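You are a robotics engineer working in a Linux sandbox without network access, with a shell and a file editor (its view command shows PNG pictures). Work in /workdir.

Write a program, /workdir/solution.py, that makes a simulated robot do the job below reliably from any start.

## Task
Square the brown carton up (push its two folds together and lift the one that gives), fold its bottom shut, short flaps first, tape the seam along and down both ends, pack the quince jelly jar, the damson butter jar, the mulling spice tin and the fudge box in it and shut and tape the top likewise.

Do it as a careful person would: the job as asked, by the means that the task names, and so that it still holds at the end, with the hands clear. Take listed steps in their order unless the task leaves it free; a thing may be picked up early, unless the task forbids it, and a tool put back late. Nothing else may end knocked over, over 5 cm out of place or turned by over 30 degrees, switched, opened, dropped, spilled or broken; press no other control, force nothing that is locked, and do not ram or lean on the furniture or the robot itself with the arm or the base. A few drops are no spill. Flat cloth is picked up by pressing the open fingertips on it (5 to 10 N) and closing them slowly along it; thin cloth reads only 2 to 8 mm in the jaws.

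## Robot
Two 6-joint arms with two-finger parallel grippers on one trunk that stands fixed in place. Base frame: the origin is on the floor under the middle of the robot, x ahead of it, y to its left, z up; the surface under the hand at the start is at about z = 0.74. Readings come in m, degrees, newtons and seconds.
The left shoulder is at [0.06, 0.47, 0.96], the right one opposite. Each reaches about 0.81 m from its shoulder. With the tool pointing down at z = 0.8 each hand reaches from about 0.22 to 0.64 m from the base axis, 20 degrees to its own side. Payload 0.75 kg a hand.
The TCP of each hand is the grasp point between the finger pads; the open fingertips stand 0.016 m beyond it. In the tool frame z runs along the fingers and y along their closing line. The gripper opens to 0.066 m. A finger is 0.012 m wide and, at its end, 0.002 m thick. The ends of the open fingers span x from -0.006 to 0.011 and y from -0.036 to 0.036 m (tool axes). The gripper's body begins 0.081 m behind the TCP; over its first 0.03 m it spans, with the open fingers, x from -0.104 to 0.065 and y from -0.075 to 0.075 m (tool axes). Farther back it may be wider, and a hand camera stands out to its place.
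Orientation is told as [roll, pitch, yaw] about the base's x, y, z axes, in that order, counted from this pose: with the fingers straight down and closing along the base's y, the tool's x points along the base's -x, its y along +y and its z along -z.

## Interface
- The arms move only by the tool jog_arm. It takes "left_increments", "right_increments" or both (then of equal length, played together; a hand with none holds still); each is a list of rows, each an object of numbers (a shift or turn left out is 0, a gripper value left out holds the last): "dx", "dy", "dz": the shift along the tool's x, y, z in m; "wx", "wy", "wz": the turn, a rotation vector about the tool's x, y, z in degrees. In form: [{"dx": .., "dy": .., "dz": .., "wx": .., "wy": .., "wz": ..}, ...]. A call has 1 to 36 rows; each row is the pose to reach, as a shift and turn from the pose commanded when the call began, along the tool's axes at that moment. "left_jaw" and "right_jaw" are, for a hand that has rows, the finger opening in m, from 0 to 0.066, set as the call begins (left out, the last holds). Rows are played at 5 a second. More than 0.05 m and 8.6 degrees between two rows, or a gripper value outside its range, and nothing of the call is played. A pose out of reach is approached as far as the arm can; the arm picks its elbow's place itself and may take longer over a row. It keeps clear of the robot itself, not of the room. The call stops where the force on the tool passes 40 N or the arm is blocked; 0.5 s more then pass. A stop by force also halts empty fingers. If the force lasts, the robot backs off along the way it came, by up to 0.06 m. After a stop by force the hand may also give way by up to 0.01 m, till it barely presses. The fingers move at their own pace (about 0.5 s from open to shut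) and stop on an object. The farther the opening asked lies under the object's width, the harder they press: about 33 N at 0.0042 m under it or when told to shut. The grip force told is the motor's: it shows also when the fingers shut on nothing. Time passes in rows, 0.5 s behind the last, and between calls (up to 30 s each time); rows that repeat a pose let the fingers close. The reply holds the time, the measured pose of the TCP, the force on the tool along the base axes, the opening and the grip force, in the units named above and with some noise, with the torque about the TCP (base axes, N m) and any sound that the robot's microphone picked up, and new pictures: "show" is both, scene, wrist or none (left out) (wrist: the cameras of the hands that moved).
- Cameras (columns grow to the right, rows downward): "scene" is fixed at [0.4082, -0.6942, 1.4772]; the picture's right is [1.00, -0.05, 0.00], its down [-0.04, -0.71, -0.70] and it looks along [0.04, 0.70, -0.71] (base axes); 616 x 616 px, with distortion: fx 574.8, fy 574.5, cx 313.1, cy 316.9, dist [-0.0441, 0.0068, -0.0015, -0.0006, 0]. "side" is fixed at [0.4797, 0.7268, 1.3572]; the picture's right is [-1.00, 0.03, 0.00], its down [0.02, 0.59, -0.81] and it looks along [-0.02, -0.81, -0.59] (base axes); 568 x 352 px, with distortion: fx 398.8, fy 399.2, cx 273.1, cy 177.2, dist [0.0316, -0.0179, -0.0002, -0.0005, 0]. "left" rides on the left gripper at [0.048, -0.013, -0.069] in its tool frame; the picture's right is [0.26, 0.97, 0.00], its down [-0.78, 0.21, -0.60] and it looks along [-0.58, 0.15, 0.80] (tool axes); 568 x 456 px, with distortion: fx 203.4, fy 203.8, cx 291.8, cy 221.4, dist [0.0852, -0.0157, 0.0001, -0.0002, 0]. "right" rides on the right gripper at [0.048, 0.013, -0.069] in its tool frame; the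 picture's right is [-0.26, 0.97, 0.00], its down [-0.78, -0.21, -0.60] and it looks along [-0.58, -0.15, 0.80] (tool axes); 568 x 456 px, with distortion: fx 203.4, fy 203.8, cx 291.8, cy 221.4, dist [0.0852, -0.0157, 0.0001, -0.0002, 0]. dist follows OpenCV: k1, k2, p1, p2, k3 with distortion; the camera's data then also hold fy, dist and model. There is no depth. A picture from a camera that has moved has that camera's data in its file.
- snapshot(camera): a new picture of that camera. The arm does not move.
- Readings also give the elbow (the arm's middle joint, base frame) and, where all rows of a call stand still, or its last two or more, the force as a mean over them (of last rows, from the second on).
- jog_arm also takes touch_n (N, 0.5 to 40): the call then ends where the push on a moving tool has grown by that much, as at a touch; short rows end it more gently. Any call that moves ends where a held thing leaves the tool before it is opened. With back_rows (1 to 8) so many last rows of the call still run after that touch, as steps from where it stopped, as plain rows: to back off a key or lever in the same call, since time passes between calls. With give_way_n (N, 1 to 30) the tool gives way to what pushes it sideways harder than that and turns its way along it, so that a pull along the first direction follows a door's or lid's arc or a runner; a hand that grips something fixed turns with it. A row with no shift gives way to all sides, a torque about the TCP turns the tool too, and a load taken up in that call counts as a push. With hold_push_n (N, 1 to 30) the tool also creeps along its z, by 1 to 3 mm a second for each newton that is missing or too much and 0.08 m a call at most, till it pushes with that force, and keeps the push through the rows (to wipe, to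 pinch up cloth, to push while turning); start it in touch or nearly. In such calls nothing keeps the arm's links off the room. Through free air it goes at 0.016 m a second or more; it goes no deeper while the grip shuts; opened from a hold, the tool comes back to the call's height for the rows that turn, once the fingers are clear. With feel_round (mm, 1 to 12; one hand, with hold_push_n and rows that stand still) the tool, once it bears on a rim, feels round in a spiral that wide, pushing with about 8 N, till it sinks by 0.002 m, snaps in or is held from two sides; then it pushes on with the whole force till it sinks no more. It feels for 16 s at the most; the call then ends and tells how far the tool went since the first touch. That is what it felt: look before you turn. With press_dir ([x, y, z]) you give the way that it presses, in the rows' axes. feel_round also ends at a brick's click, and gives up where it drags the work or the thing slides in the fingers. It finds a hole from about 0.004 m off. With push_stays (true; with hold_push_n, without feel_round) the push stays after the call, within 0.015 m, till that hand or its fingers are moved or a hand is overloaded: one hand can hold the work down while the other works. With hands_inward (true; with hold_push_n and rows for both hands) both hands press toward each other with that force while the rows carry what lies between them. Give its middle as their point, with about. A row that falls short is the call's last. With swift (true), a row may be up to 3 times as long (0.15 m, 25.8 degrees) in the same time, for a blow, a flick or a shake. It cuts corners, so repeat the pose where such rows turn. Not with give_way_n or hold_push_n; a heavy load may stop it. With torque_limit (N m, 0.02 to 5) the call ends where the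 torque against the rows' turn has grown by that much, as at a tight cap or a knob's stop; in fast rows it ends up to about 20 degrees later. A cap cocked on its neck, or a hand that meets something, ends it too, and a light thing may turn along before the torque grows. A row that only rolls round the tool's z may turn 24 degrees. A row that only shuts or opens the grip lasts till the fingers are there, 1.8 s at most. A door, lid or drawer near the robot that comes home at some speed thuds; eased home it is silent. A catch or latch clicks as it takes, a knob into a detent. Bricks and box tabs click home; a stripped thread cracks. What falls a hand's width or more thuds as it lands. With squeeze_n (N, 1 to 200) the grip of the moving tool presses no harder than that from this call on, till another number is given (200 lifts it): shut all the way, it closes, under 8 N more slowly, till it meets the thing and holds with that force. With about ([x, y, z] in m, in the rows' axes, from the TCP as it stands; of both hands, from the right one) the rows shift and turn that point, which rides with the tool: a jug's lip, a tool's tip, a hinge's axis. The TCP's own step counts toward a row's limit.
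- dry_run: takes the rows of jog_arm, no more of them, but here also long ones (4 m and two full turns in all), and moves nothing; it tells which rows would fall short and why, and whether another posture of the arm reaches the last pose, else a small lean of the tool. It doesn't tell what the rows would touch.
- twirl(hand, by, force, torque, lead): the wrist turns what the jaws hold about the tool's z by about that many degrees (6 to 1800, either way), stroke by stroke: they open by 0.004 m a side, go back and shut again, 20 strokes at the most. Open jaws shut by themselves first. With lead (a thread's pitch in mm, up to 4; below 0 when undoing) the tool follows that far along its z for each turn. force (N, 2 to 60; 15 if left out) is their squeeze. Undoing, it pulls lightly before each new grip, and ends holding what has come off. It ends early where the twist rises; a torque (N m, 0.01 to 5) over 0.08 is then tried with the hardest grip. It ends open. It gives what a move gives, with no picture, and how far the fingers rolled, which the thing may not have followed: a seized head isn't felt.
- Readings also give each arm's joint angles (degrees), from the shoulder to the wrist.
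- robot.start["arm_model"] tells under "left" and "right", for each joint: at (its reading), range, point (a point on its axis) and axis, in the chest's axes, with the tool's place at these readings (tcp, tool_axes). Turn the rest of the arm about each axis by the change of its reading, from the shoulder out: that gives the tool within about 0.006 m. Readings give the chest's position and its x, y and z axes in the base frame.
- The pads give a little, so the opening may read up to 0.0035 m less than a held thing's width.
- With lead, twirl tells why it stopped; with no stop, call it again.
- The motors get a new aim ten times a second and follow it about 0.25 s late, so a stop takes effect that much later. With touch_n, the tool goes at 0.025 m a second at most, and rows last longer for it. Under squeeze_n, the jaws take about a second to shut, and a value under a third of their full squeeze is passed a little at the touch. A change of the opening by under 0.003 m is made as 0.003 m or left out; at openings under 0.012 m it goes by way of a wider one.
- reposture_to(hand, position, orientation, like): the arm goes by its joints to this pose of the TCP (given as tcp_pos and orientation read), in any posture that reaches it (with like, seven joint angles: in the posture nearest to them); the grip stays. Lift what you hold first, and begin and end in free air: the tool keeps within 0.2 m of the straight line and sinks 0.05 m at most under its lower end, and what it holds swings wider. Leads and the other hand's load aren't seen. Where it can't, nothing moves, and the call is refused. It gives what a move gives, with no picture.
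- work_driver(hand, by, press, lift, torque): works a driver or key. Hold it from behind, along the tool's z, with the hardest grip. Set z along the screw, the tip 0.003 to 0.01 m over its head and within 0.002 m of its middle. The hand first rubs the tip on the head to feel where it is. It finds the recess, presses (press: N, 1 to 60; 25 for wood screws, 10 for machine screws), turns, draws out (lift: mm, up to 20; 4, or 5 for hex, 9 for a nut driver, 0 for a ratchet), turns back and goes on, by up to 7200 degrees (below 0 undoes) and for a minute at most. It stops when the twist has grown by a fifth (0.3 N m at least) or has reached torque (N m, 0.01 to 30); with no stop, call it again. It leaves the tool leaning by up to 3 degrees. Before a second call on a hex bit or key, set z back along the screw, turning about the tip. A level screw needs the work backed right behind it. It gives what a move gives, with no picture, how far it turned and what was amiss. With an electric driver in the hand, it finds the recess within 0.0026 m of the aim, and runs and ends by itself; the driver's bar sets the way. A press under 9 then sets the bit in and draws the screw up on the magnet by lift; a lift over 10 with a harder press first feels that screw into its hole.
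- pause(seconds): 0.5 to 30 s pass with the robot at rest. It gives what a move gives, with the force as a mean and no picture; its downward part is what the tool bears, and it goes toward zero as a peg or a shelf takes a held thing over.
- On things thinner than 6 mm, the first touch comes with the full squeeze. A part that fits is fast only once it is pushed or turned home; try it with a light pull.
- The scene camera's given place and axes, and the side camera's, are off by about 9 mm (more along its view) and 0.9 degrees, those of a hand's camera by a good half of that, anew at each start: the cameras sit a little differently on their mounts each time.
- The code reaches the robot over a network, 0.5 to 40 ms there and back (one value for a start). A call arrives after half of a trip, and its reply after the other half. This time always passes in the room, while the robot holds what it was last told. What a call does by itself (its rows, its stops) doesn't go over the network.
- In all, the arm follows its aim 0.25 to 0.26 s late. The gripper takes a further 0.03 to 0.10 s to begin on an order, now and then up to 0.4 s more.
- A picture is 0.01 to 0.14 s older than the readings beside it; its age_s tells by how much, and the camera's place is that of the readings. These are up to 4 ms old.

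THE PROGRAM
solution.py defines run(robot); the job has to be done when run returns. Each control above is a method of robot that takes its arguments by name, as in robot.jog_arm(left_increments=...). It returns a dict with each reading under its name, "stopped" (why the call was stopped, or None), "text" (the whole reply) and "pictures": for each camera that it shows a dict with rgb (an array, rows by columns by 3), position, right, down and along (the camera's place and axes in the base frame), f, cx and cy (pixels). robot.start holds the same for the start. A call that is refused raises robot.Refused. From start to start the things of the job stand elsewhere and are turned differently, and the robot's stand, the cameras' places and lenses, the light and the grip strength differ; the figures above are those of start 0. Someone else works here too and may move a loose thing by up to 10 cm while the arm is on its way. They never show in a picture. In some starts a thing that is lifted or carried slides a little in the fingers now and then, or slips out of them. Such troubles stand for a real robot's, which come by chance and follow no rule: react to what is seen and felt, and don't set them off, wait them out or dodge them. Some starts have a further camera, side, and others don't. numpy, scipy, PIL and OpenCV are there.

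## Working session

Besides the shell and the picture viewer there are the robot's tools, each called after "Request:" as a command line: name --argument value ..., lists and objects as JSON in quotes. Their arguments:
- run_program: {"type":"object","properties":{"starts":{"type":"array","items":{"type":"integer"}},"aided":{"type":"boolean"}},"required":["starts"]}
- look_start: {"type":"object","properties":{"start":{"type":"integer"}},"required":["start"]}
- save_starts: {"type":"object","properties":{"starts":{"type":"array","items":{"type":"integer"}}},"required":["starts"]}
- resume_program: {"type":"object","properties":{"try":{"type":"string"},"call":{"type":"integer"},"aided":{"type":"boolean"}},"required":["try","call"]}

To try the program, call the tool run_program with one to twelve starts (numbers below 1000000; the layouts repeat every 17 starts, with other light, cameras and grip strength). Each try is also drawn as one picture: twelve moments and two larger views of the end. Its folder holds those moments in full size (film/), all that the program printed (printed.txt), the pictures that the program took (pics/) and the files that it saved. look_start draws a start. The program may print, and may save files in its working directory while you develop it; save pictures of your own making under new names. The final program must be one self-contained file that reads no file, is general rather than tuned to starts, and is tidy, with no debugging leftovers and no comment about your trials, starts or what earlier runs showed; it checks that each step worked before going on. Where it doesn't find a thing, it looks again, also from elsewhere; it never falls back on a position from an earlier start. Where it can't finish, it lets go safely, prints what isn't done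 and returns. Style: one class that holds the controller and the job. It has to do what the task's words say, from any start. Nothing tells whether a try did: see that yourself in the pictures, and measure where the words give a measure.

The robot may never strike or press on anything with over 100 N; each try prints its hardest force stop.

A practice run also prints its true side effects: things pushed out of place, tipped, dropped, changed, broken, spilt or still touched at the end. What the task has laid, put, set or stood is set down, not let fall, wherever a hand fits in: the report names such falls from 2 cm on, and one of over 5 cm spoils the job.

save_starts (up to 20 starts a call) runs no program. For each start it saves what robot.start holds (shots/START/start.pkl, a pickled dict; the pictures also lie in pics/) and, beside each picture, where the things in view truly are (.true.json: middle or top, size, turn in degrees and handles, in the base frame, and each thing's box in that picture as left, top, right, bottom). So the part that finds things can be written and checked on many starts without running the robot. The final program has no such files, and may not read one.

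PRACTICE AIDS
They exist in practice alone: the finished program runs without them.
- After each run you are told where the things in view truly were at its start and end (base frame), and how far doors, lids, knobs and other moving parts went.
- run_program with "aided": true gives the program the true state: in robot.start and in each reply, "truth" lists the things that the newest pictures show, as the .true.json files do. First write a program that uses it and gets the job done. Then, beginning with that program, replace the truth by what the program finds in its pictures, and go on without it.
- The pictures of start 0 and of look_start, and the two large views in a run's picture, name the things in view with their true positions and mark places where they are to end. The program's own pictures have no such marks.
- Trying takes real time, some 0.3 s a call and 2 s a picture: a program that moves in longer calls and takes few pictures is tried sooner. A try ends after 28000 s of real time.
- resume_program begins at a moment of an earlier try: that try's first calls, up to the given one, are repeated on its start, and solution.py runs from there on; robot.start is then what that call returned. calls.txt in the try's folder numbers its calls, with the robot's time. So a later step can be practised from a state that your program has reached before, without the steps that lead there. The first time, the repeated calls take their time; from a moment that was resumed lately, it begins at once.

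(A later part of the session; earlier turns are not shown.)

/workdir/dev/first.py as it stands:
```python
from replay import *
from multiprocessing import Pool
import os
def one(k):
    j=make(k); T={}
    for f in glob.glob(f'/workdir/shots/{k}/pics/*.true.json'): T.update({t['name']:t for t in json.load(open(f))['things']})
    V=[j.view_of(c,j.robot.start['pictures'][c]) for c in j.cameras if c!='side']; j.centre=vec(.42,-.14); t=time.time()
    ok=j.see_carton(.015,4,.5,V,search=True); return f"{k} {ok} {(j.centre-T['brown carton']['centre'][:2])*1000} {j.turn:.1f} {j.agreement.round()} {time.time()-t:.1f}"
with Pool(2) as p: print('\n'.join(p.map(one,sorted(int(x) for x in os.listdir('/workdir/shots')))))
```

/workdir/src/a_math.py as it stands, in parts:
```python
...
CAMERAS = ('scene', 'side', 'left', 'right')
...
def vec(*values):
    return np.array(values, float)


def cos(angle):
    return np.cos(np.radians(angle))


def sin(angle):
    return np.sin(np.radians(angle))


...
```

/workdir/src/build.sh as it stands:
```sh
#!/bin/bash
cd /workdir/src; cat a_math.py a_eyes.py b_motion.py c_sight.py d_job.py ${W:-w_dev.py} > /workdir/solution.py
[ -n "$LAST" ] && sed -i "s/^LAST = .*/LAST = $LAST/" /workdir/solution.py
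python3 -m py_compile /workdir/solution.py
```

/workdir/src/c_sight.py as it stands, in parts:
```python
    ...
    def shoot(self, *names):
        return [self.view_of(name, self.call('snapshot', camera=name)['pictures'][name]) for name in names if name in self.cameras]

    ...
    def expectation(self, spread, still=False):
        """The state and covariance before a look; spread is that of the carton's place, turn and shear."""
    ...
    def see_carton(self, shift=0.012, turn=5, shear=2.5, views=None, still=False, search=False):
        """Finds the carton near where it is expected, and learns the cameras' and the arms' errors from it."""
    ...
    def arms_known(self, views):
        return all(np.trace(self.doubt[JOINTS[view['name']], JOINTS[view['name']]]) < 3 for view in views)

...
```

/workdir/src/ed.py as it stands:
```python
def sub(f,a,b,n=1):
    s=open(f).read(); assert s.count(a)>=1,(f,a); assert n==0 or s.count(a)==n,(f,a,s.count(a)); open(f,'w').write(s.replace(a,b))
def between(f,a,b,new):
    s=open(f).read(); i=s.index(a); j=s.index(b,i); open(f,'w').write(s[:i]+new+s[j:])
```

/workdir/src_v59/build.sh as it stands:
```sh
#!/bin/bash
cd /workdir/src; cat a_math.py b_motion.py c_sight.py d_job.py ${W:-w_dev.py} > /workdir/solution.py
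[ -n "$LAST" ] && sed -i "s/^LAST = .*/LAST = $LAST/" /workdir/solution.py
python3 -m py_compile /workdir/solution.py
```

```bash
cd /workdir/src; python3 - <<'E'
from ed import *
between('c_sight.py','    def see_carton(','        self.agreement = agreement','''    def see_carton(self, shift=0.012, turn=5, shear=2.5, views=None, still=False, search=False):
        """Finds the carton near where it is expected, and learns the cameras' and the arms' errors from it."""
        def attempt(fit, widen, centre):
            state, doubt = self.expectation(widen * vec(shift, turn, shear), still and widen == 1)
            return *fit(views, np.r_[centre, state[2:]], doubt), fit

        views, fits, methods = views or self.shoot(*CAMERAS), [], (self.fit_carton, self.fit_one_by_one)
        trials = [(fit, widen, self.centre) for widen in (1, 2.5) for fit in methods]
        trials += [(methods[1], 2.5, self.centre + 0.07 * vec(cos(angle), sin(angle))) for angle in range(30, 360, 60) if search]
        enough = 70 if self.rim or not search else 75 * len(views) if self.arms_known(views) else np.inf
        for trial in trials:
            fits.append(attempt(*trial))
            state, doubt, agreement, fit = max(fits, key=lambda fitted: fitted[2].sum())
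            if agreement.sum() > enough and agreement.min() > -8 and (len(fits) > 1 or self.arms_known(views)):
                break
        if np.linalg.norm(state[:2] - self.centre) > 2.5 * shift or enough == np.inf:
            centred = attempt(fit, 2.5, state[:2])
            if centred[2].sum() > 0.9 * agreement.sum():
                state, doubt, agreement, _ = centred
''')
E
cd ../dev; python3 first.py | awk '{printf "%s; ", $0} END {print ""}' | sed -E 's/True //g; s/  +/ /g'; cd ../src; bash build.sh; python3 fake2.py 0 | head -1
```

```text
0 [-3.6 -5.5] -0.1 [155. 0. 39. 100.] 7.7; 1 [1.3 0.3] -1.1 [149. 0. 55. 124.] 6.8; 2 [-1.6 6. ] -0.9 [158. 0. 21. 116.] 7.2; 3 [-4.8 1.1] -0.9 [128. 0. 43. 138.] 6.9; 4 [ -3.6 -10.9] -0.6 [126. 0. 28. 92.] 6.1; 5 [ 9.6 -3.4] -0.2 [117. 0. 72. 128.] 7.1; 6 [-2.6 0.8] 0.1 [145. 0. 59. 84.] 7.6; 7 [0. 5.7] -0.2 [157. 0. 45. 132.] 7.1; 8 [-4. -0.8] -1.1 [144. 0. 39. 96.] 7.4; 9 [-5.4 2.3] -0.5 [164. 0. 41. 131.] 8.3; 10 [ 5.6 -0.6] -0.6 [151. 0. 29. 142.] 7.5; 11 [1. 1.9] -0.3 [150. 0. 46. 128.] 6.3; 12 [3.6 4.4] 0.9 [150. 0. 39. 129.] 6.8; 13 [2.2 1.7] -0.3 [149. 0. 25. 119.] 7.6; 14 [7.4 1. ] -0.4 [145. 0. 17. 123.] 9.6; 15 [2.6 4. ] 0.2 [152. 0. 36. 140.] 6.3; 16 [5.3 4.1] -0.6 [151. 0. 62. 121.] 8.3; 
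0 ok 509; 
```

Request:
run_program --starts '[102,103,104,105,106,107,109,111,113,115,117,118]' --aided true

```text
start 102: the program ran to its end; ended at 613 s after 449 calls; force stops 0; side effects: none; picture: runs/060_start102/film.png
truly, at the start (base frame, m): brown carton middle [0.47, -0.14, 0.742], turned -90.0 degrees; quince jelly jar middle [0.616, 0.315, 0.784], turned -86.0 degrees; brown carton inside top [0.425, -0.14, 0.818], turned -90.0 degrees; damson butter jar middle [0.614, 0.225, 0.784], turned -86.0 degrees; mulling spice tin middle [0.516, 0.318, 0.773], turned -100.0 degrees; fudge box middle [0.514, 0.228, 0.766], turned -89.0 degrees; brown carton left bottom flap middle [0.385, -0.105, 0.748], turned to 0.0 degrees (shut 90.0, open 0.0); brown carton front bottom flap middle [0.381, -0.14, 0.742], turned to 0.0 degrees (shut 90.0, open 0.0); brown carton left wall middle [0.47, -0.105, 0.748], turned to 2.0 degrees (shut 90.0, open 0.0); brown carton back bottom flap middle [0.381, -0.29, 0.751], turned to 0.0 degrees (shut 90.0, open 0.0); brown carton back wall middle [0.47, -0.29, 0.751], turned to 178.0 degrees (shut 90.0, open 0.0); brown carton right bottom flap middle [0.385, -0.325, 0.744], turned to -0.0 degrees (shut 90.0, open 0.0); brown carton left top flap middle [0.555, -0.105, 0.748], turned to 0.0 degrees (shut 90.0, open 0.0); brown carton front top flap middle [0.559, -0.14, 0.742], turned to 0.0 degrees (shut 90.0, open 0.0); brown carton right wall middle [0.47, -0.325, 0.744], turned to 2.0 degrees (shut 90.0, open 0.0); brown carton back top flap middle [0.559, -0.29, 0.751], turned to 0.0 degrees (shut 90.0, open 0.0)
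truly, at the end (base frame, m): brown carton middle [0.361, -0.186, 0.793], turned 147.0 degrees; brown carton right top flap middle [0.339, -0.079, 0.839], turned to 90.0 degrees (shut 90.0, open 0.0); brown carton front top flap middle [0.382, -0.154, 0.843], turned to 90.3 degrees (shut 90.0, open 0.0); brown carton back top flap middle [0.42, -0.086, 0.843], turned to 90.3 degrees (shut 90.0, open 0.0); brown carton right wall middle [0.307, -0.06, 0.793], turned to 88.1 degrees (shut 90.0, open 0.0); brown carton left top flap middle [0.462, -0.161, 0.839], turned to 90.0 degrees (shut 90.0, open 0.0); brown carton back wall middle [0.44, -0.054, 0.792], turned to 91.9 degrees (shut 90.0, open 0.0); brown carton right bottom flap middle [0.339, -0.08, 0.746], turned to 89.7 degrees (shut 90.0, open 0.0); brown carton left wall middle [0.495, -0.181, 0.793], turned to 88.1 degrees (shut 90.0, open 0.0)
truly, parts that move: brown carton left bottom flap turns from 90 (shut) to 0 (open) degrees: 0 at the start, 0 to 105.5 on the way, 89.7 at the end; brown carton front bottom flap turns from 90 (shut) to 0 (open) degrees: 0 at the start, -3.6 to 90.3 on the way, 89.3 at the end; brown carton left wall turns from 90 (shut) to 0 (open) degrees: 2 at the start, 2 to 135 on the way, 88.1 at the end; brown carton back bottom flap turns from 90 (shut) to 0 (open) degrees: 0 at the start, -1.5 to 90.3 on the way, 89.9 at the end; brown carton back wall turns from 90 (shut) to 0 (open) degrees: 178 at the start, 45 to 178 on the way, 91.9 at the end; brown carton right bottom flap turns from 90 (shut) to 0 (open) degrees: -0 at the start, -0 to 108.1 on the way, 89.7 at the end; brown carton left top flap turns from 90 (shut) to 0 (open) degrees: 0 at the start, -1.9 to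 105.7 on the way, 90 at the end; brown carton front top flap turns from 90 (shut) to 0 (open) degrees: 0 at the start, -115.8 to 90.3 on the way, 90.3 at the end

start 103: the program ran to its end; ended at 574 s after 431 calls; force stops 0; side effects: none; picture: runs/060_start103/film.png
truly, at the start (base frame, m): brown carton middle [0.42, -0.14, 0.742], turned -90.0 degrees; quince jelly jar middle [0.458, 0.311, 0.784], turned -83.0 degrees; brown carton inside top [0.375, -0.14, 0.818], turned -90.0 degrees; damson butter jar middle [0.459, 0.221, 0.784], turned -83.0 degrees; mulling spice tin middle [0.358, 0.31, 0.773], turned -97.0 degrees; fudge box middle [0.359, 0.22, 0.766], turned -86.0 degrees; brown carton left bottom flap middle [0.335, -0.105, 0.748], turned to 0.0 degrees (shut 90.0, open 0.0); brown carton left wall middle [0.42, -0.105, 0.748], turned to 2.0 degrees (shut 90.0, open 0.0); brown carton front bottom flap middle [0.331, -0.14, 0.742], turned to 0.0 degrees (shut 90.0, open 0.0); brown carton left top flap middle [0.505, -0.105, 0.748], turned to 0.0 degrees (shut 90.0, open 0.0); brown carton front top flap middle [0.509, -0.14, 0.742], turned to 0.0 degrees (shut 90.0, open 0.0); brown carton back bottom flap middle [0.331, -0.29, 0.751], turned to 0.0 degrees (shut 90.0, open 0.0); brown carton back wall middle [0.42, -0.29, 0.751], turned to 178.0 degrees (shut 90.0, open 0.0); brown carton right bottom flap middle [0.335, -0.325, 0.744], turned to -0.0 degrees (shut 90.0, open 0.0); brown carton right wall middle [0.42, -0.325, 0.744], turned to 2.0 degrees (shut 90.0, open 0.0); brown carton back top flap middle [0.509, -0.29, 0.751], turned to 0.0 degrees (shut 90.0, open 0.0)
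truly, at the end (base frame, m): brown carton middle [0.348, -0.217, 0.792], turned 148.0 degrees; brown carton right top flap middle [0.325, -0.11, 0.839], turned to 90.0 degrees (shut 90.0, open 0.0); brown carton front top flap middle [0.368, -0.185, 0.843], turned to 90.3 degrees (shut 90.0, open 0.0); brown carton back top flap middle [0.405, -0.117, 0.843], turned to 90.3 degrees (shut 90.0, open 0.0); brown carton right wall middle [0.292, -0.091, 0.792], turned to 87.7 degrees (shut 90.0, open 0.0); brown carton left top flap middle [0.448, -0.192, 0.839], turned to 90.0 degrees (shut 90.0, open 0.0); brown carton back wall middle [0.425, -0.084, 0.792], turned to 92.3 degrees (shut 90.0, open 0.0); brown carton right bottom flap middle [0.325, -0.11, 0.745], turned to 89.7 degrees (shut 90.0, open 0.0); brown carton left wall middle [0.481, -0.211, 0.792], turned to 87.7 degrees (shut 90.0, open 0.0); brown carton front bottom flap middle [0.368, -0.185, 0.742], turned to 90.0 degrees (shut 90.0, open 0.0); preserves board middle [0.409, 0.265, 0.744], turned -89.0 degrees
truly, parts that move: brown carton left bottom flap turns from 90 (shut) to 0 (open) degrees: 0 at the start, 0 to 103.9 on the way, 89.7 at the end; brown carton left wall turns from 90 (shut) to 0 (open) degrees: 2 at the start, 2 to 135 on the way, 87.7 at the end; brown carton front bottom flap turns from 90 (shut) to 0 (open) degrees: 0 at the start, -5.5 to 90.3 on the way, 90 at the end; brown carton left top flap turns from 90 (shut) to 0 (open) degrees: 0 at the start, -1.7 to 104.5 on the way, 90 at the end; brown carton front top flap turns from 90 (shut) to 0 (open) degrees: 0 at the start, -110.4 to 90.3 on the way, 90.3 at the end; brown carton back bottom flap turns from 90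 (shut) to 0 (open) degrees: 0 at the start, -1.5 to 90.3 on the way, 90 at the end; brown carton back wall turns from 90 (shut) to 0 (open) degrees: 178 at the start, 45 to 178 on the way, 92.3 at the end; brown carton right bottom flap turns from 90 (shut) to 0 (open) degrees: -0 at the start, -0 to 108.1 on the way, 89.7 at the end

start 104: the program ran to its end; ended at 623 s after 472 calls; force stops 0; side effects: none; picture: runs/060_start104/film.png
truly, at the start (base frame, m): brown carton middle [0.47, -0.19, 0.742], turned -90.0 degrees; quince jelly jar middle [0.487, 0.152, 0.784], turned 154.0 degrees; brown carton inside top [0.425, -0.19, 0.818], turned -90.0 degrees; damson butter jar middle [0.41, 0.199, 0.784], turned 154.0 degrees; mulling spice tin middle [0.54, 0.237, 0.773], turned 140.0 degrees; fudge box middle [0.463, 0.284, 0.766], turned 151.0 degrees; brown carton left bottom flap middle [0.385, -0.155, 0.748], turned to 0.0 degrees (shut 90.0, open 0.0); brown carton front bottom flap middle [0.381, -0.19, 0.742], turned to 0.0 degrees (shut 90.0, open 0.0); brown carton left wall middle [0.47, -0.155, 0.748], turned to 2.0 degrees (shut 90.0, open 0.0); brown carton back bottom flap middle [0.381, -0.34, 0.751], turned to 0.0 degrees (shut 90.0, open 0.0); brown carton left top flap middle [0.555, -0.155, 0.748], turned to 0.0 degrees (shut 90.0, open 0.0); brown carton front top flap middle [0.559, -0.19, 0.742], turned to 0.0 degrees (shut 90.0, open 0.0); brown carton back wall middle [0.47, -0.34, 0.751], turned to 178.0 degrees (shut 90.0, open 0.0); brown carton right bottom flap middle [0.385, -0.375, 0.744], turned to -0.0 degrees (shut 90.0, open 0.0); brown carton right wall middle [0.47, -0.375, 0.744],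 turned to 2.0 degrees (shut 90.0, open 0.0); preserves board middle [0.475, 0.218, 0.744], turned 148.0 degrees
truly, at the end (base frame, m): brown carton middle [0.356, -0.186, 0.792], turned 144.0 degrees; brown carton right top flap middle [0.34, -0.078, 0.839], turned to 90.0 degrees (shut 90.0, open 0.0); brown carton front top flap middle [0.379, -0.155, 0.843], turned to 90.3 degrees (shut 90.0, open 0.0); brown carton back top flap middle [0.42, -0.089, 0.843], turned to 90.3 degrees (shut 90.0, open 0.0); brown carton right wall middle [0.309, -0.056, 0.792], turned to 87.8 degrees (shut 90.0, open 0.0); brown carton left top flap middle [0.458, -0.167, 0.839], turned to 90.0 degrees (shut 90.0, open 0.0); brown carton back wall middle [0.442, -0.059, 0.792], turned to 92.2 degrees (shut 90.0, open 0.0); brown carton left wall middle [0.489, -0.188, 0.792], turned to 87.8 degrees (shut 90.0, open 0.0); preserves board middle [0.475, 0.218, 0.744], turned 148.0 degrees
truly, parts that move: brown carton left bottom flap turns from 90 (shut) to 0 (open) degrees: 0 at the start, 0 to 104.4 on the way, 89.7 at the end; brown carton front bottom flap turns from 90 (shut) to 0 (open) degrees: 0 at the start, -1.9 to 90.3 on the way, 90 at the end; brown carton left wall turns from 90 (shut) to 0 (open) degrees: 2 at the start, 2 to 135 on the way, 87.8 at the end; brown carton back bottom flap turns from 90 (shut) to 0 (open) degrees: 0 at the start, -0.3 to 90.3 on the way, 90 at the end; brown carton left top flap turns from 90 (shut) to 0 (open) degrees: 0 at the start, -1.1 to 99.8 on the way, 90 at the end; brown carton front top flap turns from 90 (shut) to 0 (open) degrees: 0 at the start, -108.6 to 90.3 on the way, 90.3 at the end; brown carton back wall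 turns from 90 (shut) to 0 (open) degrees: 178 at the start, 45 to 178 on the way, 92.2 at the end; brown carton right bottom flap turns from 90 (shut) to 0 (open) degrees: -0 at the start, -0 to 107.2 on the way, 89.7 at the end

start 105: the program ran to its end; ended at 613 s after 453 calls; force stops 0; side effects: none; picture: runs/060_start105/film.png
truly, at the start (base frame, m): brown carton middle [0.37, -0.19, 0.742], turned -90.0 degrees; quince jelly jar middle [0.373, 0.185, 0.784], turned 82.0 degrees; brown carton inside top [0.325, -0.19, 0.818], turned -90.0 degrees; damson butter jar middle [0.395, 0.272, 0.784], turned 82.0 degrees; mulling spice tin middle [0.47, 0.161, 0.773], turned 68.0 degrees; fudge box middle [0.492, 0.248, 0.766], turned 79.0 degrees; preserves board middle [0.432, 0.216, 0.744], turned 76.0 degrees; brown carton left wall middle [0.37, -0.155, 0.748], turned to 2.0 degrees (shut 90.0, open 0.0); brown carton left bottom flap middle [0.285, -0.155, 0.748], turned to 0.0 degrees (shut 90.0, open 0.0); brown carton front bottom flap middle [0.281, -0.19, 0.742], turned to 0.0 degrees (shut 90.0, open 0.0); brown carton left top flap middle [0.455, -0.155, 0.748], turned to 0.0 degrees (shut 90.0, open 0.0); brown carton front top flap middle [0.459, -0.19, 0.742], turned to 0.0 degrees (shut 90.0, open 0.0); brown carton back wall middle [0.37, -0.34, 0.751], turned to 178.0 degrees (shut 90.0, open 0.0); brown carton back bottom flap middle [0.281, -0.34, 0.751], turned to 0.0 degrees (shut 90.0, open 0.0); brown carton back top flap middle [0.459, -0.34, 0.751], turned to 0.0 degrees (shut 90.0, open 0.0); brown carton right wall middle [0.37, -0.375, 0.744], turned to 2.0 degrees (shut 90.0, open 0.0)
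truly, at the end (base frame, m): brown carton middle [0.346, -0.211, 0.792], turned 146.0 degrees; brown carton right top flap middle [0.328, -0.104, 0.839], turned to 90.0 degrees (shut 90.0, open 0.0); brown carton front top flap middle [0.368, -0.18, 0.843], turned to 90.3 degrees (shut 90.0, open 0.0); brown carton back top flap middle [0.408, -0.114, 0.843], turned to 90.3 degrees (shut 90.0, open 0.0); brown carton right wall middle [0.296, -0.084, 0.792], turned to 88.3 degrees (shut 90.0, open 0.0); brown carton left top flap middle [0.448, -0.189, 0.839], turned to 90.0 degrees (shut 90.0, open 0.0); brown carton back wall middle [0.43, -0.082, 0.792], turned to 91.7 degrees (shut 90.0, open 0.0); brown carton left wall middle [0.48, -0.21, 0.792], turned to 88.3 degrees (shut 90.0, open 0.0); brown carton right bottom flap middle [0.328, -0.104, 0.745], turned to 89.7 degrees (shut 90.0, open 0.0); preserves board middle [0.432, 0.217, 0.744], turned 76.0 degrees
truly, parts that move: brown carton left wall turns from 90 (shut) to 0 (open) degrees: 2 at the start, 2 to 135 on the way, 88.3 at the end; brown carton left bottom flap turns from 90 (shut) to 0 (open) degrees: 0 at the start, 0 to 104.1 on the way, 89.7 at the end; brown carton front bottom flap turns from 90 (shut) to 0 (open) degrees: 0 at the start, -6.1 to 90.3 on the way, 90 at the end; brown carton left top flap turns from 90 (shut) to 0 (open) degrees: 0 at the start, -3 to 102.3 on the way, 90 at the end; brown carton front top flap turns from 90 (shut) to 0 (open) degrees: 0 at the start, -110.7 to 90.3 on the way, 90.3 at the end; brown carton back wall turns from 90 (shut) to 0 (open) degrees: 178 at the start, 45 to 178 on the way, 91.7 at the end; brown carton back bottom flap turns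 from 90 (shut) to 0 (open) degrees: 0 at the start, -1.5 to 90.3 on the way, 90 at the end; brown carton back top flap turns from 90 (shut) to 0 (open) degrees: 0 at the start, -104.8 to 90.3 on the way, 90.3 at the end

start 106: the program ran to its end; ended at 600 s after 438 calls; force stops 0; side effects: none; picture: runs/060_start106/film.png
truly, at the start (base frame, m): brown carton middle [0.37, -0.04, 0.742], turned -90.0 degrees; quince jelly jar middle [0.446, 0.358, 0.784], turned -79.0 degrees; brown carton inside top [0.325, -0.04, 0.818], turned -90.0 degrees; damson butter jar middle [0.453, 0.268, 0.784], turned -79.0 degrees; mulling spice tin middle [0.347, 0.35, 0.773], turned -93.0 degrees; fudge box middle [0.354, 0.26, 0.766], turned -82.0 degrees; preserves board middle [0.4, 0.309, 0.744], turned -85.0 degrees; brown carton left bottom flap middle [0.285, -0.005, 0.748], turned to 0.0 degrees (shut 90.0, open 0.0); brown carton front bottom flap middle [0.281, -0.04, 0.742], turned to 0.0 degrees (shut 90.0, open 0.0); brown carton left wall middle [0.37, -0.005, 0.748], turned to 2.0 degrees (shut 90.0, open 0.0); brown carton left top flap middle [0.455, -0.005, 0.748], turned to 0.0 degrees (shut 90.0, open 0.0); brown carton back bottom flap middle [0.281, -0.19, 0.751], turned to 0.0 degrees (shut 90.0, open 0.0); brown carton front top flap middle [0.459, -0.04, 0.742], turned to 0.0 degrees (shut 90.0, open 0.0); brown carton back wall middle [0.37, -0.19, 0.751], turned to 178.0 degrees (shut 90.0, open 0.0); brown carton back top flap middle [0.459, -0.19, 0.751], turned to 0.0 degrees (shut 90.0, open 0.0)
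truly, at the end (base frame, m): brown carton middle [0.338, -0.216, 0.792], turned 147.0 degrees; brown carton right top flap middle [0.317, -0.11, 0.839], turned to 90.0 degrees (shut 90.0, open 0.0); brown carton front top flap middle [0.359, -0.184, 0.843], turned to 90.3 degrees (shut 90.0, open 0.0); brown carton back top flap middle [0.398, -0.118, 0.843], turned to 90.3 degrees (shut 90.0, open 0.0); brown carton right wall middle [0.285, -0.09, 0.792], turned to 88.3 degrees (shut 90.0, open 0.0); brown carton left top flap middle [0.439, -0.192, 0.839], turned to 90.0 degrees (shut 90.0, open 0.0); brown carton back wall middle [0.419, -0.086, 0.792], turned to 91.7 degrees (shut 90.0, open 0.0); brown carton right bottom flap middle [0.317, -0.11, 0.745], turned to 89.7 degrees (shut 90.0, open 0.0); brown carton left wall middle [0.472, -0.212, 0.792], turned to 88.3 degrees (shut 90.0, open 0.0); red tape gun middle [0.435, -0.457, 0.769], turned 18.0 degrees
truly, parts that move: brown carton left bottom flap turns from 90 (shut) to 0 (open) degrees: 0 at the start, 0 to 102.6 on the way, 89.7 at the end; brown carton front bottom flap turns from 90 (shut) to 0 (open) degrees: 0 at the start, -5.7 to 90.3 on the way, 90 at the end; brown carton left wall turns from 90 (shut) to 0 (open) degrees: 2 at the start, 2 to 135 on the way, 88.3 at the end; brown carton left top flap turns from 90 (shut) to 0 (open) degrees: 0 at the start, -1.2 to 103.2 on the way, 90 at the end; brown carton back bottom flap turns from 90 (shut) to 0 (open) degrees: 0 at the start, -1.5 to 90.3 on the way, 90 at the end; brown carton front top flap turns from 90 (shut) to 0 (open) degrees: 0 at the start, -110.4 to 90.3 on the way, 90.3 at the end; brown carton back wall turns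 from 90 (shut) to 0 (open) degrees: 178 at the start, 45 to 178 on the way, 91.7 at the end; brown carton back top flap turns from 90 (shut) to 0 (open) degrees: 0 at the start, -106.7 to 90.3 on the way, 90.3 at the end

start 107: the program ran to its end; ended at 608 s after 444 calls; force stops 0; side effects: none; picture: runs/060_start107/film.png
truly, at the start (base frame, m): brown carton middle [0.42, -0.14, 0.742], turned -90.0 degrees; quince jelly jar middle [0.538, 0.287, 0.784], turned -96.0 degrees; brown carton inside top [0.375, -0.14, 0.818], turned -90.0 degrees; damson butter jar middle [0.519, 0.199, 0.784], turned -96.0 degrees; mulling spice tin middle [0.44, 0.308, 0.773], turned -110.0 degrees; fudge box middle [0.421, 0.22, 0.766], turned -99.0 degrees; preserves board middle [0.48, 0.254, 0.744], turned -102.0 degrees; brown carton left bottom flap middle [0.335, -0.105, 0.748], turned to 0.0 degrees (shut 90.0, open 0.0); brown carton front bottom flap middle [0.331, -0.14, 0.742], turned to 0.0 degrees (shut 90.0, open 0.0); brown carton left wall middle [0.42, -0.105, 0.748], turned to 2.0 degrees (shut 90.0, open 0.0); brown carton back bottom flap middle [0.331, -0.29, 0.751], turned to 0.0 degrees (shut 90.0, open 0.0); brown carton left top flap middle [0.505, -0.105, 0.748], turned to 0.0 degrees (shut 90.0, open 0.0); brown carton back wall middle [0.42, -0.29, 0.751], turned to 178.0 degrees (shut 90.0, open 0.0); brown carton front top flap middle [0.509, -0.14, 0.742], turned to 0.0 degrees (shut 90.0, open 0.0); brown carton right bottom flap middle [0.335, -0.325, 0.744], turned to -0.0 degrees (shut 90.0, open 0.0); brown carton right wall middle [0.42, -0.325, 0.744], turned to 2.0 degrees (shut 90.0, open 0.0)
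truly, at the end (base frame, m): brown carton middle [0.34, -0.218, 0.792], turned 146.0 degrees; brown carton right top flap middle [0.321, -0.111, 0.839], turned to 90.0 degrees (shut 90.0, open 0.0); brown carton front top flap middle [0.362, -0.187, 0.843], turned to 90.3 degrees (shut 90.0, open 0.0); brown carton back top flap middle [0.4, -0.12, 0.843], turned to 90.3 degrees (shut 90.0, open 0.0); brown carton right wall middle [0.288, -0.091, 0.792], turned to 87.7 degrees (shut 90.0, open 0.0); brown carton left top flap middle [0.441, -0.196, 0.839], turned to 90.0 degrees (shut 90.0, open 0.0); brown carton back wall middle [0.422, -0.088, 0.792], turned to 92.3 degrees (shut 90.0, open 0.0); brown carton left wall middle [0.474, -0.216, 0.792], turned to 87.7 degrees (shut 90.0, open 0.0); red tape gun middle [0.454, -0.511, 0.769], turned 3.0 degrees
truly, parts that move: brown carton left bottom flap turns from 90 (shut) to 0 (open) degrees: 0 at the start, 0 to 105.4 on the way, 89.7 at the end; brown carton front bottom flap turns from 90 (shut) to 0 (open) degrees: 0 at the start, -3.6 to 90.3 on the way, 90 at the end; brown carton left wall turns from 90 (shut) to 0 (open) degrees: 2 at the start, 2 to 135 on the way, 87.7 at the end; brown carton back bottom flap turns from 90 (shut) to 0 (open) degrees: 0 at the start, -1.5 to 90.3 on the way, 90 at the end; brown carton left top flap turns from 90 (shut) to 0 (open) degrees: 0 at the start, -1.8 to 101 on the way, 90 at the end; brown carton back wall turns from 90 (shut) to 0 (open) degrees: 178 at the start, 45 to 178 on the way, 92.3 at the end; brown carton front top flap turns from 90 (shut) to 0 (open) degrees: 0 at the start, -109.6 to 90.3 on the way, 90.3 at the end; brown carton right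 bottom flap turns from 90 (shut) to 0 (open) degrees: -0 at the start, -0 to 112.2 on the way, 89.7 at the end

start 109: the program ran to its end; ended at 582 s after 438 calls; force stops 0; side effects: none; picture: runs/060_start109/film.png
truly, at the start (base frame, m): brown carton middle [0.47, -0.09, 0.742], turned -90.0 degrees; quince jelly jar middle [0.573, 0.348, 0.784], turned -101.0 degrees; brown carton inside top [0.425, -0.09, 0.818], turned -90.0 degrees; damson butter jar middle [0.547, 0.262, 0.784], turned -101.0 degrees; mulling spice tin middle [0.477, 0.376, 0.773], turned -115.0 degrees; fudge box middle [0.452, 0.29, 0.766], turned -104.0 degrees; brown carton left bottom flap middle [0.385, -0.055, 0.748], turned to 0.0 degrees (shut 90.0, open 0.0); brown carton front bottom flap middle [0.381, -0.09, 0.742], turned to 0.0 degrees (shut 90.0, open 0.0); brown carton left wall middle [0.47, -0.055, 0.748], turned to 2.0 degrees (shut 90.0, open 0.0); brown carton back bottom flap middle [0.381, -0.24, 0.751], turned to 0.0 degrees (shut 90.0, open 0.0); brown carton back wall middle [0.47, -0.24, 0.751], turned to 178.0 degrees (shut 90.0, open 0.0); brown carton right bottom flap middle [0.385, -0.275, 0.744], turned to -0.0 degrees (shut 90.0, open 0.0); brown carton left top flap middle [0.555, -0.055, 0.748], turned to 0.0 degrees (shut 90.0, open 0.0); brown carton front top flap middle [0.559, -0.09, 0.742], turned to 0.0 degrees (shut 90.0, open 0.0); brown carton right wall middle [0.47, -0.275, 0.744], turned to 2.0 degrees (shut 90.0, open 0.0); preserves board middle [0.512, 0.319, 0.744], turned -107.0 degrees
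truly, at the end (base frame, m): brown carton middle [0.359, -0.189, 0.792], turned 146.0 degrees; brown carton right top flap middle [0.339, -0.082, 0.839], turned to 90.0 degrees (shut 90.0, open 0.0); brown carton front top flap middle [0.38, -0.157, 0.843], turned to 90.3 degrees (shut 90.0, open 0.0); brown carton back top flap middle [0.42, -0.091, 0.843], turned to 90.3 degrees (shut 90.0, open 0.0); brown carton right wall middle [0.307, -0.062, 0.792], turned to 88.6 degrees (shut 90.0, open 0.0); brown carton left top flap middle [0.461, -0.165, 0.839], turned to 90.0 degrees (shut 90.0, open 0.0); brown carton back wall middle [0.441, -0.059, 0.792], turned to 91.4 degrees (shut 90.0, open 0.0); brown carton right bottom flap middle [0.339, -0.082, 0.745], turned to 89.7 degrees (shut 90.0, open 0.0); brown carton left wall middle [0.493, -0.186, 0.792], turned to 88.6 degrees (shut 90.0, open 0.0); red tape gun middle [0.508, -0.441, 0.769], turned -11.0 degrees
truly, parts that move: brown carton left bottom flap turns from 90 (shut) to 0 (open) degrees: 0 at the start, 0 to 105.8 on the way, 89.7 at the end; brown carton front bottom flap turns from 90 (shut) to 0 (open) degrees: 0 at the start, -5.6 to 90.3 on the way, 89.8 at the end; brown carton left wall turns from 90 (shut) to 0 (open) degrees: 2 at the start, 2 to 135 on the way, 88.6 at the end; brown carton back bottom flap turns from 90 (shut) to 0 (open) degrees: 0 at the start, -1.5 to 90.3 on the way, 89.9 at the end; brown carton back wall turns from 90 (shut) to 0 (open) degrees: 178 at the start, 45 to 178 on the way, 91.4 at the end; brown carton right bottom flap turns from 90 (shut) to 0 (open) degrees: -0 at the start, -0 to 106.6 on the way, 89.7 at the end; brown carton left top flap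 turns from 90 (shut) to 0 (open) degrees: 0 at the start, -1.8 to 105.3 on the way, 90 at the end; brown carton front top flap turns from 90 (shut) to 0 (open) degrees: 0 at the start, -112.3 to 90.3 on the way, 90.3 at the end

start 111: the program ran to its end; ended at 628 s after 489 calls; force stops 0; side effects: none; picture: runs/060_start111/film.png
truly, at the start (base frame, m): brown carton middle [0.37, -0.19, 0.742], turned -90.0 degrees; quince jelly jar middle [0.327, 0.146, 0.784], turned 99.0 degrees; brown carton inside top [0.325, -0.19, 0.818], turned -90.0 degrees; damson butter jar middle [0.322, 0.236, 0.784], turned 99.0 degrees; mulling spice tin middle [0.427, 0.152, 0.773], turned 85.0 degrees; fudge box middle [0.422, 0.242, 0.766], turned 96.0 degrees; brown carton left bottom flap middle [0.285, -0.155, 0.748], turned to 0.0 degrees (shut 90.0, open 0.0); brown carton left wall middle [0.37, -0.155, 0.748], turned to 2.0 degrees (shut 90.0, open 0.0); brown carton front bottom flap middle [0.281, -0.19, 0.742], turned to 0.0 degrees (shut 90.0, open 0.0); brown carton left top flap middle [0.455, -0.155, 0.748], turned to 0.0 degrees (shut 90.0, open 0.0); brown carton back bottom flap middle [0.281, -0.34, 0.751], turned to 0.0 degrees (shut 90.0, open 0.0); brown carton front top flap middle [0.459, -0.19, 0.742], turned to 0.0 degrees (shut 90.0, open 0.0); brown carton back wall middle [0.37, -0.34, 0.751], turned to 178.0 degrees (shut 90.0, open 0.0); preserves board middle [0.375, 0.194, 0.744], turned 93.0 degrees; brown carton right bottom flap middle [0.285, -0.375, 0.744], turned to -0.0 degrees (shut 90.0, open 0.0); brown carton right wall middle [0.37, -0.375, 0.744], turned to 2.0 degrees (shut 90.0, open 0.0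)
truly, at the end (base frame, m): brown carton middle [0.352, -0.203, 0.792], turned 148.0 degrees; brown carton right top flap middle [0.328, -0.097, 0.839], turned to 90.0 degrees (shut 90.0, open 0.0); brown carton front top flap middle [0.372, -0.17, 0.843], turned to 90.3 degrees (shut 90.0, open 0.0); brown carton back top flap middle [0.409, -0.102, 0.843], turned to 90.3 degrees (shut 90.0, open 0.0); brown carton right wall middle [0.295, -0.078, 0.792], turned to 88.4 degrees (shut 90.0, open 0.0); brown carton left top flap middle [0.453, -0.176, 0.839], turned to 90.0 degrees (shut 90.0, open 0.0); brown carton back wall middle [0.429, -0.07, 0.792], turned to 91.6 degrees (shut 90.0, open 0.0); brown carton right bottom flap middle [0.328, -0.097, 0.745], turned to 89.7 degrees (shut 90.0, open 0.0); brown carton left wall middle [0.486, -0.195, 0.792], turned to 88.4 degrees (shut 90.0, open 0.0); preserves board middle [0.375, 0.194, 0.744], turned 93.0 degrees
truly, parts that move: brown carton left bottom flap turns from 90 (shut) to 0 (open) degrees: 0 at the start, 0 to 104.7 on the way, 89.7 at the end; brown carton left wall turns from 90 (shut) to 0 (open) degrees: 2 at the start, 2 to 135 on the way, 88.4 at the end; brown carton front bottom flap turns from 90 (shut) to 0 (open) degrees: 0 at the start, -5.7 to 90.3 on the way, 90 at the end; brown carton left top flap turns from 90 (shut) to 0 (open) degrees: 0 at the start, -5.2 to 101 on the way, 90 at the end; brown carton back bottom flap turns from 90 (shut) to 0 (open) degrees: 0 at the start, -0.7 to 90.3 on the way, 90 at the end; brown carton front top flap turns from 90 (shut) to 0 (open) degrees: 0 at the start, -110.1 to 90.3 on the way, 90.3 at the end; brown carton back wall turns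 from 90 (shut) to 0 (open) degrees: 178 at the start, 45 to 178 on the way, 91.6 at the end; brown carton right bottom flap turns from 90 (shut) to 0 (open) degrees: -0 at the start, -0 to 107.8 on the way, 89.7 at the end
Trying again, as the fudge box slipped out of the fingers

start 113: the program ran to its end; ended at 551 s after 431 calls; force stops 0; side effects: none; picture: runs/060_start113/film.png
truly, at the start (base frame, m): brown carton middle [0.42, -0.04, 0.742], turned -90.0 degrees; quince jelly jar middle [0.421, 0.304, 0.784], turned 176.0 degrees; brown carton inside top [0.375, -0.04, 0.818], turned -90.0 degrees; damson butter jar middle [0.333, 0.32, 0.784], turned 176.0 degrees; mulling spice tin middle [0.439, 0.402, 0.773], turned 162.0 degrees; fudge box middle [0.351, 0.418, 0.766], turned 173.0 degrees; brown carton left bottom flap middle [0.335, -0.005, 0.748], turned to 0.0 degrees (shut 90.0, open 0.0); brown carton front bottom flap middle [0.331, -0.04, 0.742], turned to 0.0 degrees (shut 90.0, open 0.0); brown carton left wall middle [0.42, -0.005, 0.748], turned to 2.0 degrees (shut 90.0, open 0.0); brown carton back bottom flap middle [0.331, -0.19, 0.751], turned to 0.0 degrees (shut 90.0, open 0.0); preserves board middle [0.386, 0.361, 0.744], turned 170.0 degrees; brown carton back wall middle [0.42, -0.19, 0.751], turned to 178.0 degrees (shut 90.0, open 0.0); brown carton right bottom flap middle [0.335, -0.225, 0.744], turned to -0.0 degrees (shut 90.0, open 0.0); brown carton left top flap middle [0.505, -0.005, 0.748], turned to 0.0 degrees (shut 90.0, open 0.0); brown carton front top flap middle [0.509, -0.04, 0.742], turned to 0.0 degrees (shut 90.0, open 0.0); brown carton right wall middle [0.42, -0.225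, 0.744], turned to 2.0 degrees (shut 90.0, open 0.0)
truly, at the end (base frame, m): brown carton middle [0.344, -0.223, 0.792], turned 147.0 degrees; brown carton right top flap middle [0.322, -0.116, 0.839], turned to 90.0 degrees (shut 90.0, open 0.0); brown carton front top flap middle [0.365, -0.191, 0.843], turned to 90.3 degrees (shut 90.0, open 0.0); brown carton back top flap middle [0.402, -0.123, 0.843], turned to 90.3 degrees (shut 90.0, open 0.0); brown carton right wall middle [0.29, -0.097, 0.792], turned to 87.8 degrees (shut 90.0, open 0.0); brown carton left top flap middle [0.445, -0.198, 0.839], turned to 90.0 degrees (shut 90.0, open 0.0); brown carton back wall middle [0.423, -0.091, 0.792], turned to 92.2 degrees (shut 90.0, open 0.0); brown carton left wall middle [0.478, -0.217, 0.792], turned to 87.8 degrees (shut 90.0, open 0.0); red tape gun middle [0.452, -0.384, 0.769], turned -5.0 degrees
truly, parts that move: brown carton left bottom flap turns from 90 (shut) to 0 (open) degrees: 0 at the start, 0 to 104.7 on the way, 89.7 at the end; brown carton front bottom flap turns from 90 (shut) to 0 (open) degrees: 0 at the start, -4.4 to 90.3 on the way, 89.5 at the end; brown carton left wall turns from 90 (shut) to 0 (open) degrees: 2 at the start, 2 to 135 on the way, 87.8 at the end; brown carton back bottom flap turns from 90 (shut) to 0 (open) degrees: 0 at the start, -1.5 to 90.3 on the way, 89.9 at the end; brown carton back wall turns from 90 (shut) to 0 (open) degrees: 178 at the start, 45 to 178 on the way, 92.2 at the end; brown carton right bottom flap turns from 90 (shut) to 0 (open) degrees: -0 at the start, -0 to 105.6 on the way, 89.7 at the end; brown carton left top flap turns from 90 (shut) to 0 (open) degrees: 0 at the start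, -1.9 to 103.2 on the way, 90 at the end; brown carton front top flap turns from 90 (shut) to 0 (open) degrees: 0 at the start, -112.2 to 90.3 on the way, 90.3 at the end

start 115: the program ran to its end; ended at 623 s after 469 calls; force stops 0; side effects: none; picture: runs/060_start115/film.png
truly, at the start (base frame, m): brown carton middle [0.37, -0.24, 0.742], turned -90.0 degrees; quince jelly jar middle [0.508, 0.187, 0.784], turned -89.0 degrees; brown carton inside top [0.325, -0.24, 0.818], turned -90.0 degrees; damson butter jar middle [0.5, 0.097, 0.784], turned -89.0 degrees; mulling spice tin middle [0.409, 0.196, 0.773], turned -103.0 degrees; fudge box middle [0.401, 0.106, 0.766], turned -92.0 degrees; preserves board middle [0.454, 0.147, 0.744], turned -95.0 degrees; brown carton left wall middle [0.37, -0.205, 0.748], turned to 2.0 degrees (shut 90.0, open 0.0); brown carton left top flap middle [0.455, -0.205, 0.748], turned to 0.0 degrees (shut 90.0, open 0.0); brown carton front top flap middle [0.459, -0.24, 0.742], turned to 0.0 degrees (shut 90.0, open 0.0); brown carton left bottom flap middle [0.285, -0.205, 0.748], turned to 0.0 degrees (shut 90.0, open 0.0); brown carton front bottom flap middle [0.281, -0.24, 0.742], turned to 0.0 degrees (shut 90.0, open 0.0); carton leaflet middle [0.636, -0.181, 0.873], turned -89.0 degrees; brown carton back wall middle [0.37, -0.39, 0.751], turned to 178.0 degrees (shut 90.0, open 0.0); brown carton back top flap middle [0.459, -0.39, 0.751], turned to 0.0 degrees (shut 90.0, open 0.0); brown carton back bottom flap middle [0.281, -0.39, 0.751], turned to 0.0 degrees (shut 90.0, open 0.0)
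truly, at the end (base frame, m): brown carton middle [0.342, -0.225, 0.792], turned 145.0 degrees; brown carton right top flap middle [0.324, -0.117, 0.839], turned to 90.0 degrees (shut 90.0, open 0.0); brown carton front top flap middle [0.364, -0.193, 0.843], turned to 90.3 degrees (shut 90.0, open 0.0); brown carton back top flap middle [0.403, -0.126, 0.843], turned to 90.3 degrees (shut 90.0, open 0.0); brown carton right wall middle [0.292, -0.096, 0.792], turned to 87.8 degrees (shut 90.0, open 0.0); brown carton left top flap middle [0.444, -0.203, 0.839], turned to 90.0 degrees (shut 90.0, open 0.0); brown carton back wall middle [0.425, -0.095, 0.792], turned to 92.2 degrees (shut 90.0, open 0.0); brown carton left wall middle [0.476, -0.223, 0.792], turned to 87.8 degrees (shut 90.0, open 0.0); brown carton front bottom flap middle [0.364, -0.193, 0.742], turned to 90.0 degrees (shut 90.0, open 0.0); preserves board middle [0.454, 0.147, 0.744], turned -95.0 degrees; carton leaflet middle [0.642, -0.181, 0.873], turned -88.0 degrees
truly, parts that move: brown carton left wall turns from 90 (shut) to 0 (open) degrees: 2 at the start, 2 to 135 on the way, 87.8 at the end; brown carton left top flap turns from 90 (shut) to 0 (open) degrees: 0 at the start, -2.4 to 102.5 on the way, 90 at the end; brown carton front top flap turns from 90 (shut) to 0 (open) degrees: 0 at the start, -109 to 90.3 on the way, 90.3 at the end; brown carton left bottom flap turns from 90 (shut) to 0 (open) degrees: 0 at the start, 0 to 105.5 on the way, 89.7 at the end; brown carton front bottom flap turns from 90 (shut) to 0 (open) degrees: 0 at the start, -5.7 to 90.3 on the way, 90 at the end; brown carton back wall turns from 90 (shut) to 0 (open) degrees: 178 at the start, 45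 to 178 on the way, 92.2 at the end; brown carton back top flap turns from 90 (shut) to 0 (open) degrees: 0 at the start, -108.4 to 90.3 on the way, 90.3 at the end; brown carton back bottom flap turns from 90 (shut) to 0 (open) degrees: 0 at the start, -1.5 to 90.3 on the way, 90 at the end

start 117: the program ran to its end; ended at 572 s after 439 calls; force stops 0; side effects: none; picture: runs/060_start117/film.png
truly, at the start (base frame, m): quince jelly jar middle [0.442, 0.271, 0.784], turned 91.0 degrees; brown carton inside top [0.325, -0.09, 0.818], turned -90.0 degrees; damson butter jar middle [0.45, 0.36, 0.784], turned 91.0 degrees; mulling spice tin middle [0.542, 0.262, 0.773], turned 77.0 degrees; fudge box middle [0.55, 0.351, 0.766], turned 88.0 degrees; brown carton left wall middle [0.37, -0.055, 0.748], turned to 2.0 degrees (shut 90.0, open 0.0); brown carton left bottom flap middle [0.285, -0.055, 0.748], turned to 0.0 degrees (shut 90.0, open 0.0); brown carton front bottom flap middle [0.281, -0.09, 0.742], turned to 0.0 degrees (shut 90.0, open 0.0); brown carton left top flap middle [0.455, -0.055, 0.748], turned to 0.0 degrees (shut 90.0, open 0.0); brown carton front top flap middle [0.459, -0.09, 0.742], turned to 0.0 degrees (shut 90.0, open 0.0); brown carton back wall middle [0.37, -0.24, 0.751], turned to 178.0 degrees (shut 90.0, open 0.0); preserves board middle [0.496, 0.311, 0.744], turned 85.0 degrees; brown carton back bottom flap middle [0.281, -0.24, 0.751], turned to 0.0 degrees (shut 90.0, open 0.0); brown carton back top flap middle [0.459, -0.24, 0.751], turned to 0.0 degrees (shut 90.0, open 0.0); brown carton right wall middle [0.37, -0.275, 0.744], turned to 2.0 degrees (shut 90.0, open 0.0); brown carton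 right bottom flap middle [0.285, -0.275, 0.744], turned to -0.0 degrees (shut 90.0, open 0.0)
truly, at the end (base frame, m): brown carton middle [0.346, -0.219, 0.792], turned 147.0 degrees; brown carton right top flap middle [0.326, -0.112, 0.839], turned to 90.0 degrees (shut 90.0, open 0.0); brown carton front top flap middle [0.367, -0.188, 0.843], turned to 90.3 degrees (shut 90.0, open 0.0); brown carton back top flap middle [0.406, -0.12, 0.843], turned to 90.3 degrees (shut 90.0, open 0.0); brown carton right wall middle [0.293, -0.092, 0.792], turned to 88.1 degrees (shut 90.0, open 0.0); brown carton left top flap middle [0.447, -0.196, 0.839], turned to 90.0 degrees (shut 90.0, open 0.0); brown carton back wall middle [0.427, -0.089, 0.792], turned to 91.9 degrees (shut 90.0, open 0.0); brown carton left wall middle [0.48, -0.216, 0.792], turned to 88.1 degrees (shut 90.0, open 0.0); red tape gun middle [0.46, -0.504, 0.769], turned -17.0 degrees
truly, parts that move: brown carton left wall turns from 90 (shut) to 0 (open) degrees: 2 at the start, 2 to 135 on the way, 88.1 at the end; brown carton left bottom flap turns from 90 (shut) to 0 (open) degrees: 0 at the start, 0 to 105.5 on the way, 89.7 at the end; brown carton front bottom flap turns from 90 (shut) to 0 (open) degrees: 0 at the start, -5.7 to 90.3 on the way, 90 at the end; brown carton left top flap turns from 90 (shut) to 0 (open) degrees: 0 at the start, -1.9 to 103.8 on the way, 90 at the end; brown carton front top flap turns from 90 (shut) to 0 (open) degrees: 0 at the start, -110.2 to 90.3 on the way, 90.3 at the end; brown carton back wall turns from 90 (shut) to 0 (open) degrees: 178 at the start, 45 to 178 on the way, 91.9 at the end; brown carton back bottom flap turns from 90 (shut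) to 0 (open) degrees: 0 at the start, -1.2 to 90.3 on the way, 90.1 at the end; brown carton back top flap turns from 90 (shut) to 0 (open) degrees: 0 at the start, -108.1 to 90.3 on the way, 90.3 at the end

start 118: the program ran to its end; ended at 623 s after 468 calls; force stops 0; side effects: none; picture: runs/060_start118/film.png
truly, at the start (base frame, m): brown carton middle [0.37, -0.19, 0.742], turned -90.0 degrees; quince jelly jar middle [0.45, 0.175, 0.784], turned -84.0 degrees; brown carton inside top [0.325, -0.19, 0.818], turned -90.0 degrees; damson butter jar middle [0.45, 0.085, 0.784], turned -84.0 degrees; mulling spice tin middle [0.35, 0.175, 0.773], turned -98.0 degrees; fudge box middle [0.35, 0.085, 0.766], turned -87.0 degrees; preserves board middle [0.4, 0.13, 0.744], turned -90.0 degrees; brown carton back wall middle [0.37, -0.34, 0.751], turned to 178.0 degrees (shut 90.0, open 0.0); brown carton left wall middle [0.37, -0.155, 0.748], turned to 2.0 degrees (shut 90.0, open 0.0); brown carton front bottom flap middle [0.281, -0.19, 0.742], turned to 0.0 degrees (shut 90.0, open 0.0); brown carton back bottom flap middle [0.281, -0.34, 0.751], turned to 0.0 degrees (shut 90.0, open 0.0); brown carton left bottom flap middle [0.285, -0.155, 0.748], turned to 0.0 degrees (shut 90.0, open 0.0); brown carton right wall middle [0.37, -0.375, 0.744], turned to 2.0 degrees (shut 90.0, open 0.0); brown carton front top flap middle [0.459, -0.19, 0.742], turned to 0.0 degrees (shut 90.0, open 0.0); brown carton left top flap middle [0.455, -0.155, 0.748], turned to 0.0 degrees (shut 90.0, open 0.0); brown carton back top flap middle [0.459, -0.34, 0.751], turned to 0.0 degrees (shut 90.0, open 0.0)
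truly, at the end (base frame, m): brown carton middle [0.342, -0.213, 0.792], turned 146.0 degrees; brown carton right top flap middle [0.323, -0.106, 0.839], turned to 90.0 degrees (shut 90.0, open 0.0); brown carton front top flap middle [0.364, -0.181, 0.843], turned to 90.3 degrees (shut 90.0, open 0.0); brown carton back top flap middle [0.404, -0.115, 0.843], turned to 90.3 degrees (shut 90.0, open 0.0); brown carton right wall middle [0.291, -0.086, 0.792], turned to 88.4 degrees (shut 90.0, open 0.0); brown carton left top flap middle [0.444, -0.19, 0.839], turned to 90.0 degrees (shut 90.0, open 0.0); brown carton back wall middle [0.425, -0.084, 0.792], turned to 91.6 degrees (shut 90.0, open 0.0); brown carton right bottom flap middle [0.323, -0.106, 0.745], turned to 89.7 degrees (shut 90.0, open 0.0); brown carton left wall middle [0.477, -0.211, 0.792], turned to 88.4 degrees (shut 90.0, open 0.0); preserves board middle [0.4, 0.13, 0.744], turned -90.0 degrees
truly, parts that move: brown carton back wall turns from 90 (shut) to 0 (open) degrees: 178 at the start, 45 to 178 on the way, 91.6 at the end; brown carton left wall turns from 90 (shut) to 0 (open) degrees: 2 at the start, 2 to 135 on the way, 88.4 at the end; brown carton front bottom flap turns from 90 (shut) to 0 (open) degrees: 0 at the start, -5.7 to 90.3 on the way, 90 at the end; brown carton back bottom flap turns from 90 (shut) to 0 (open) degrees: 0 at the start, -1.5 to 90.3 on the way, 90 at the end; brown carton left bottom flap turns from 90 (shut) to 0 (open) degrees: 0 at the start, 0 to 106.5 on the way, 89.7 at the end; brown carton right wall turns from 90 (shut) to 0 (open) degrees: 2 at the start, 2 to 135 on the way, 88.4 at the end; brown carton front top flap turns from 90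 (shut) to 0 (open) degrees: 0 at the start, -110.6 to 90.3 on the way, 90.3 at the end; brown carton left top flap turns from 90 (shut) to 0 (open) degrees: 0 at the start, -1.7 to 103.7 on the way, 90 at the end
```

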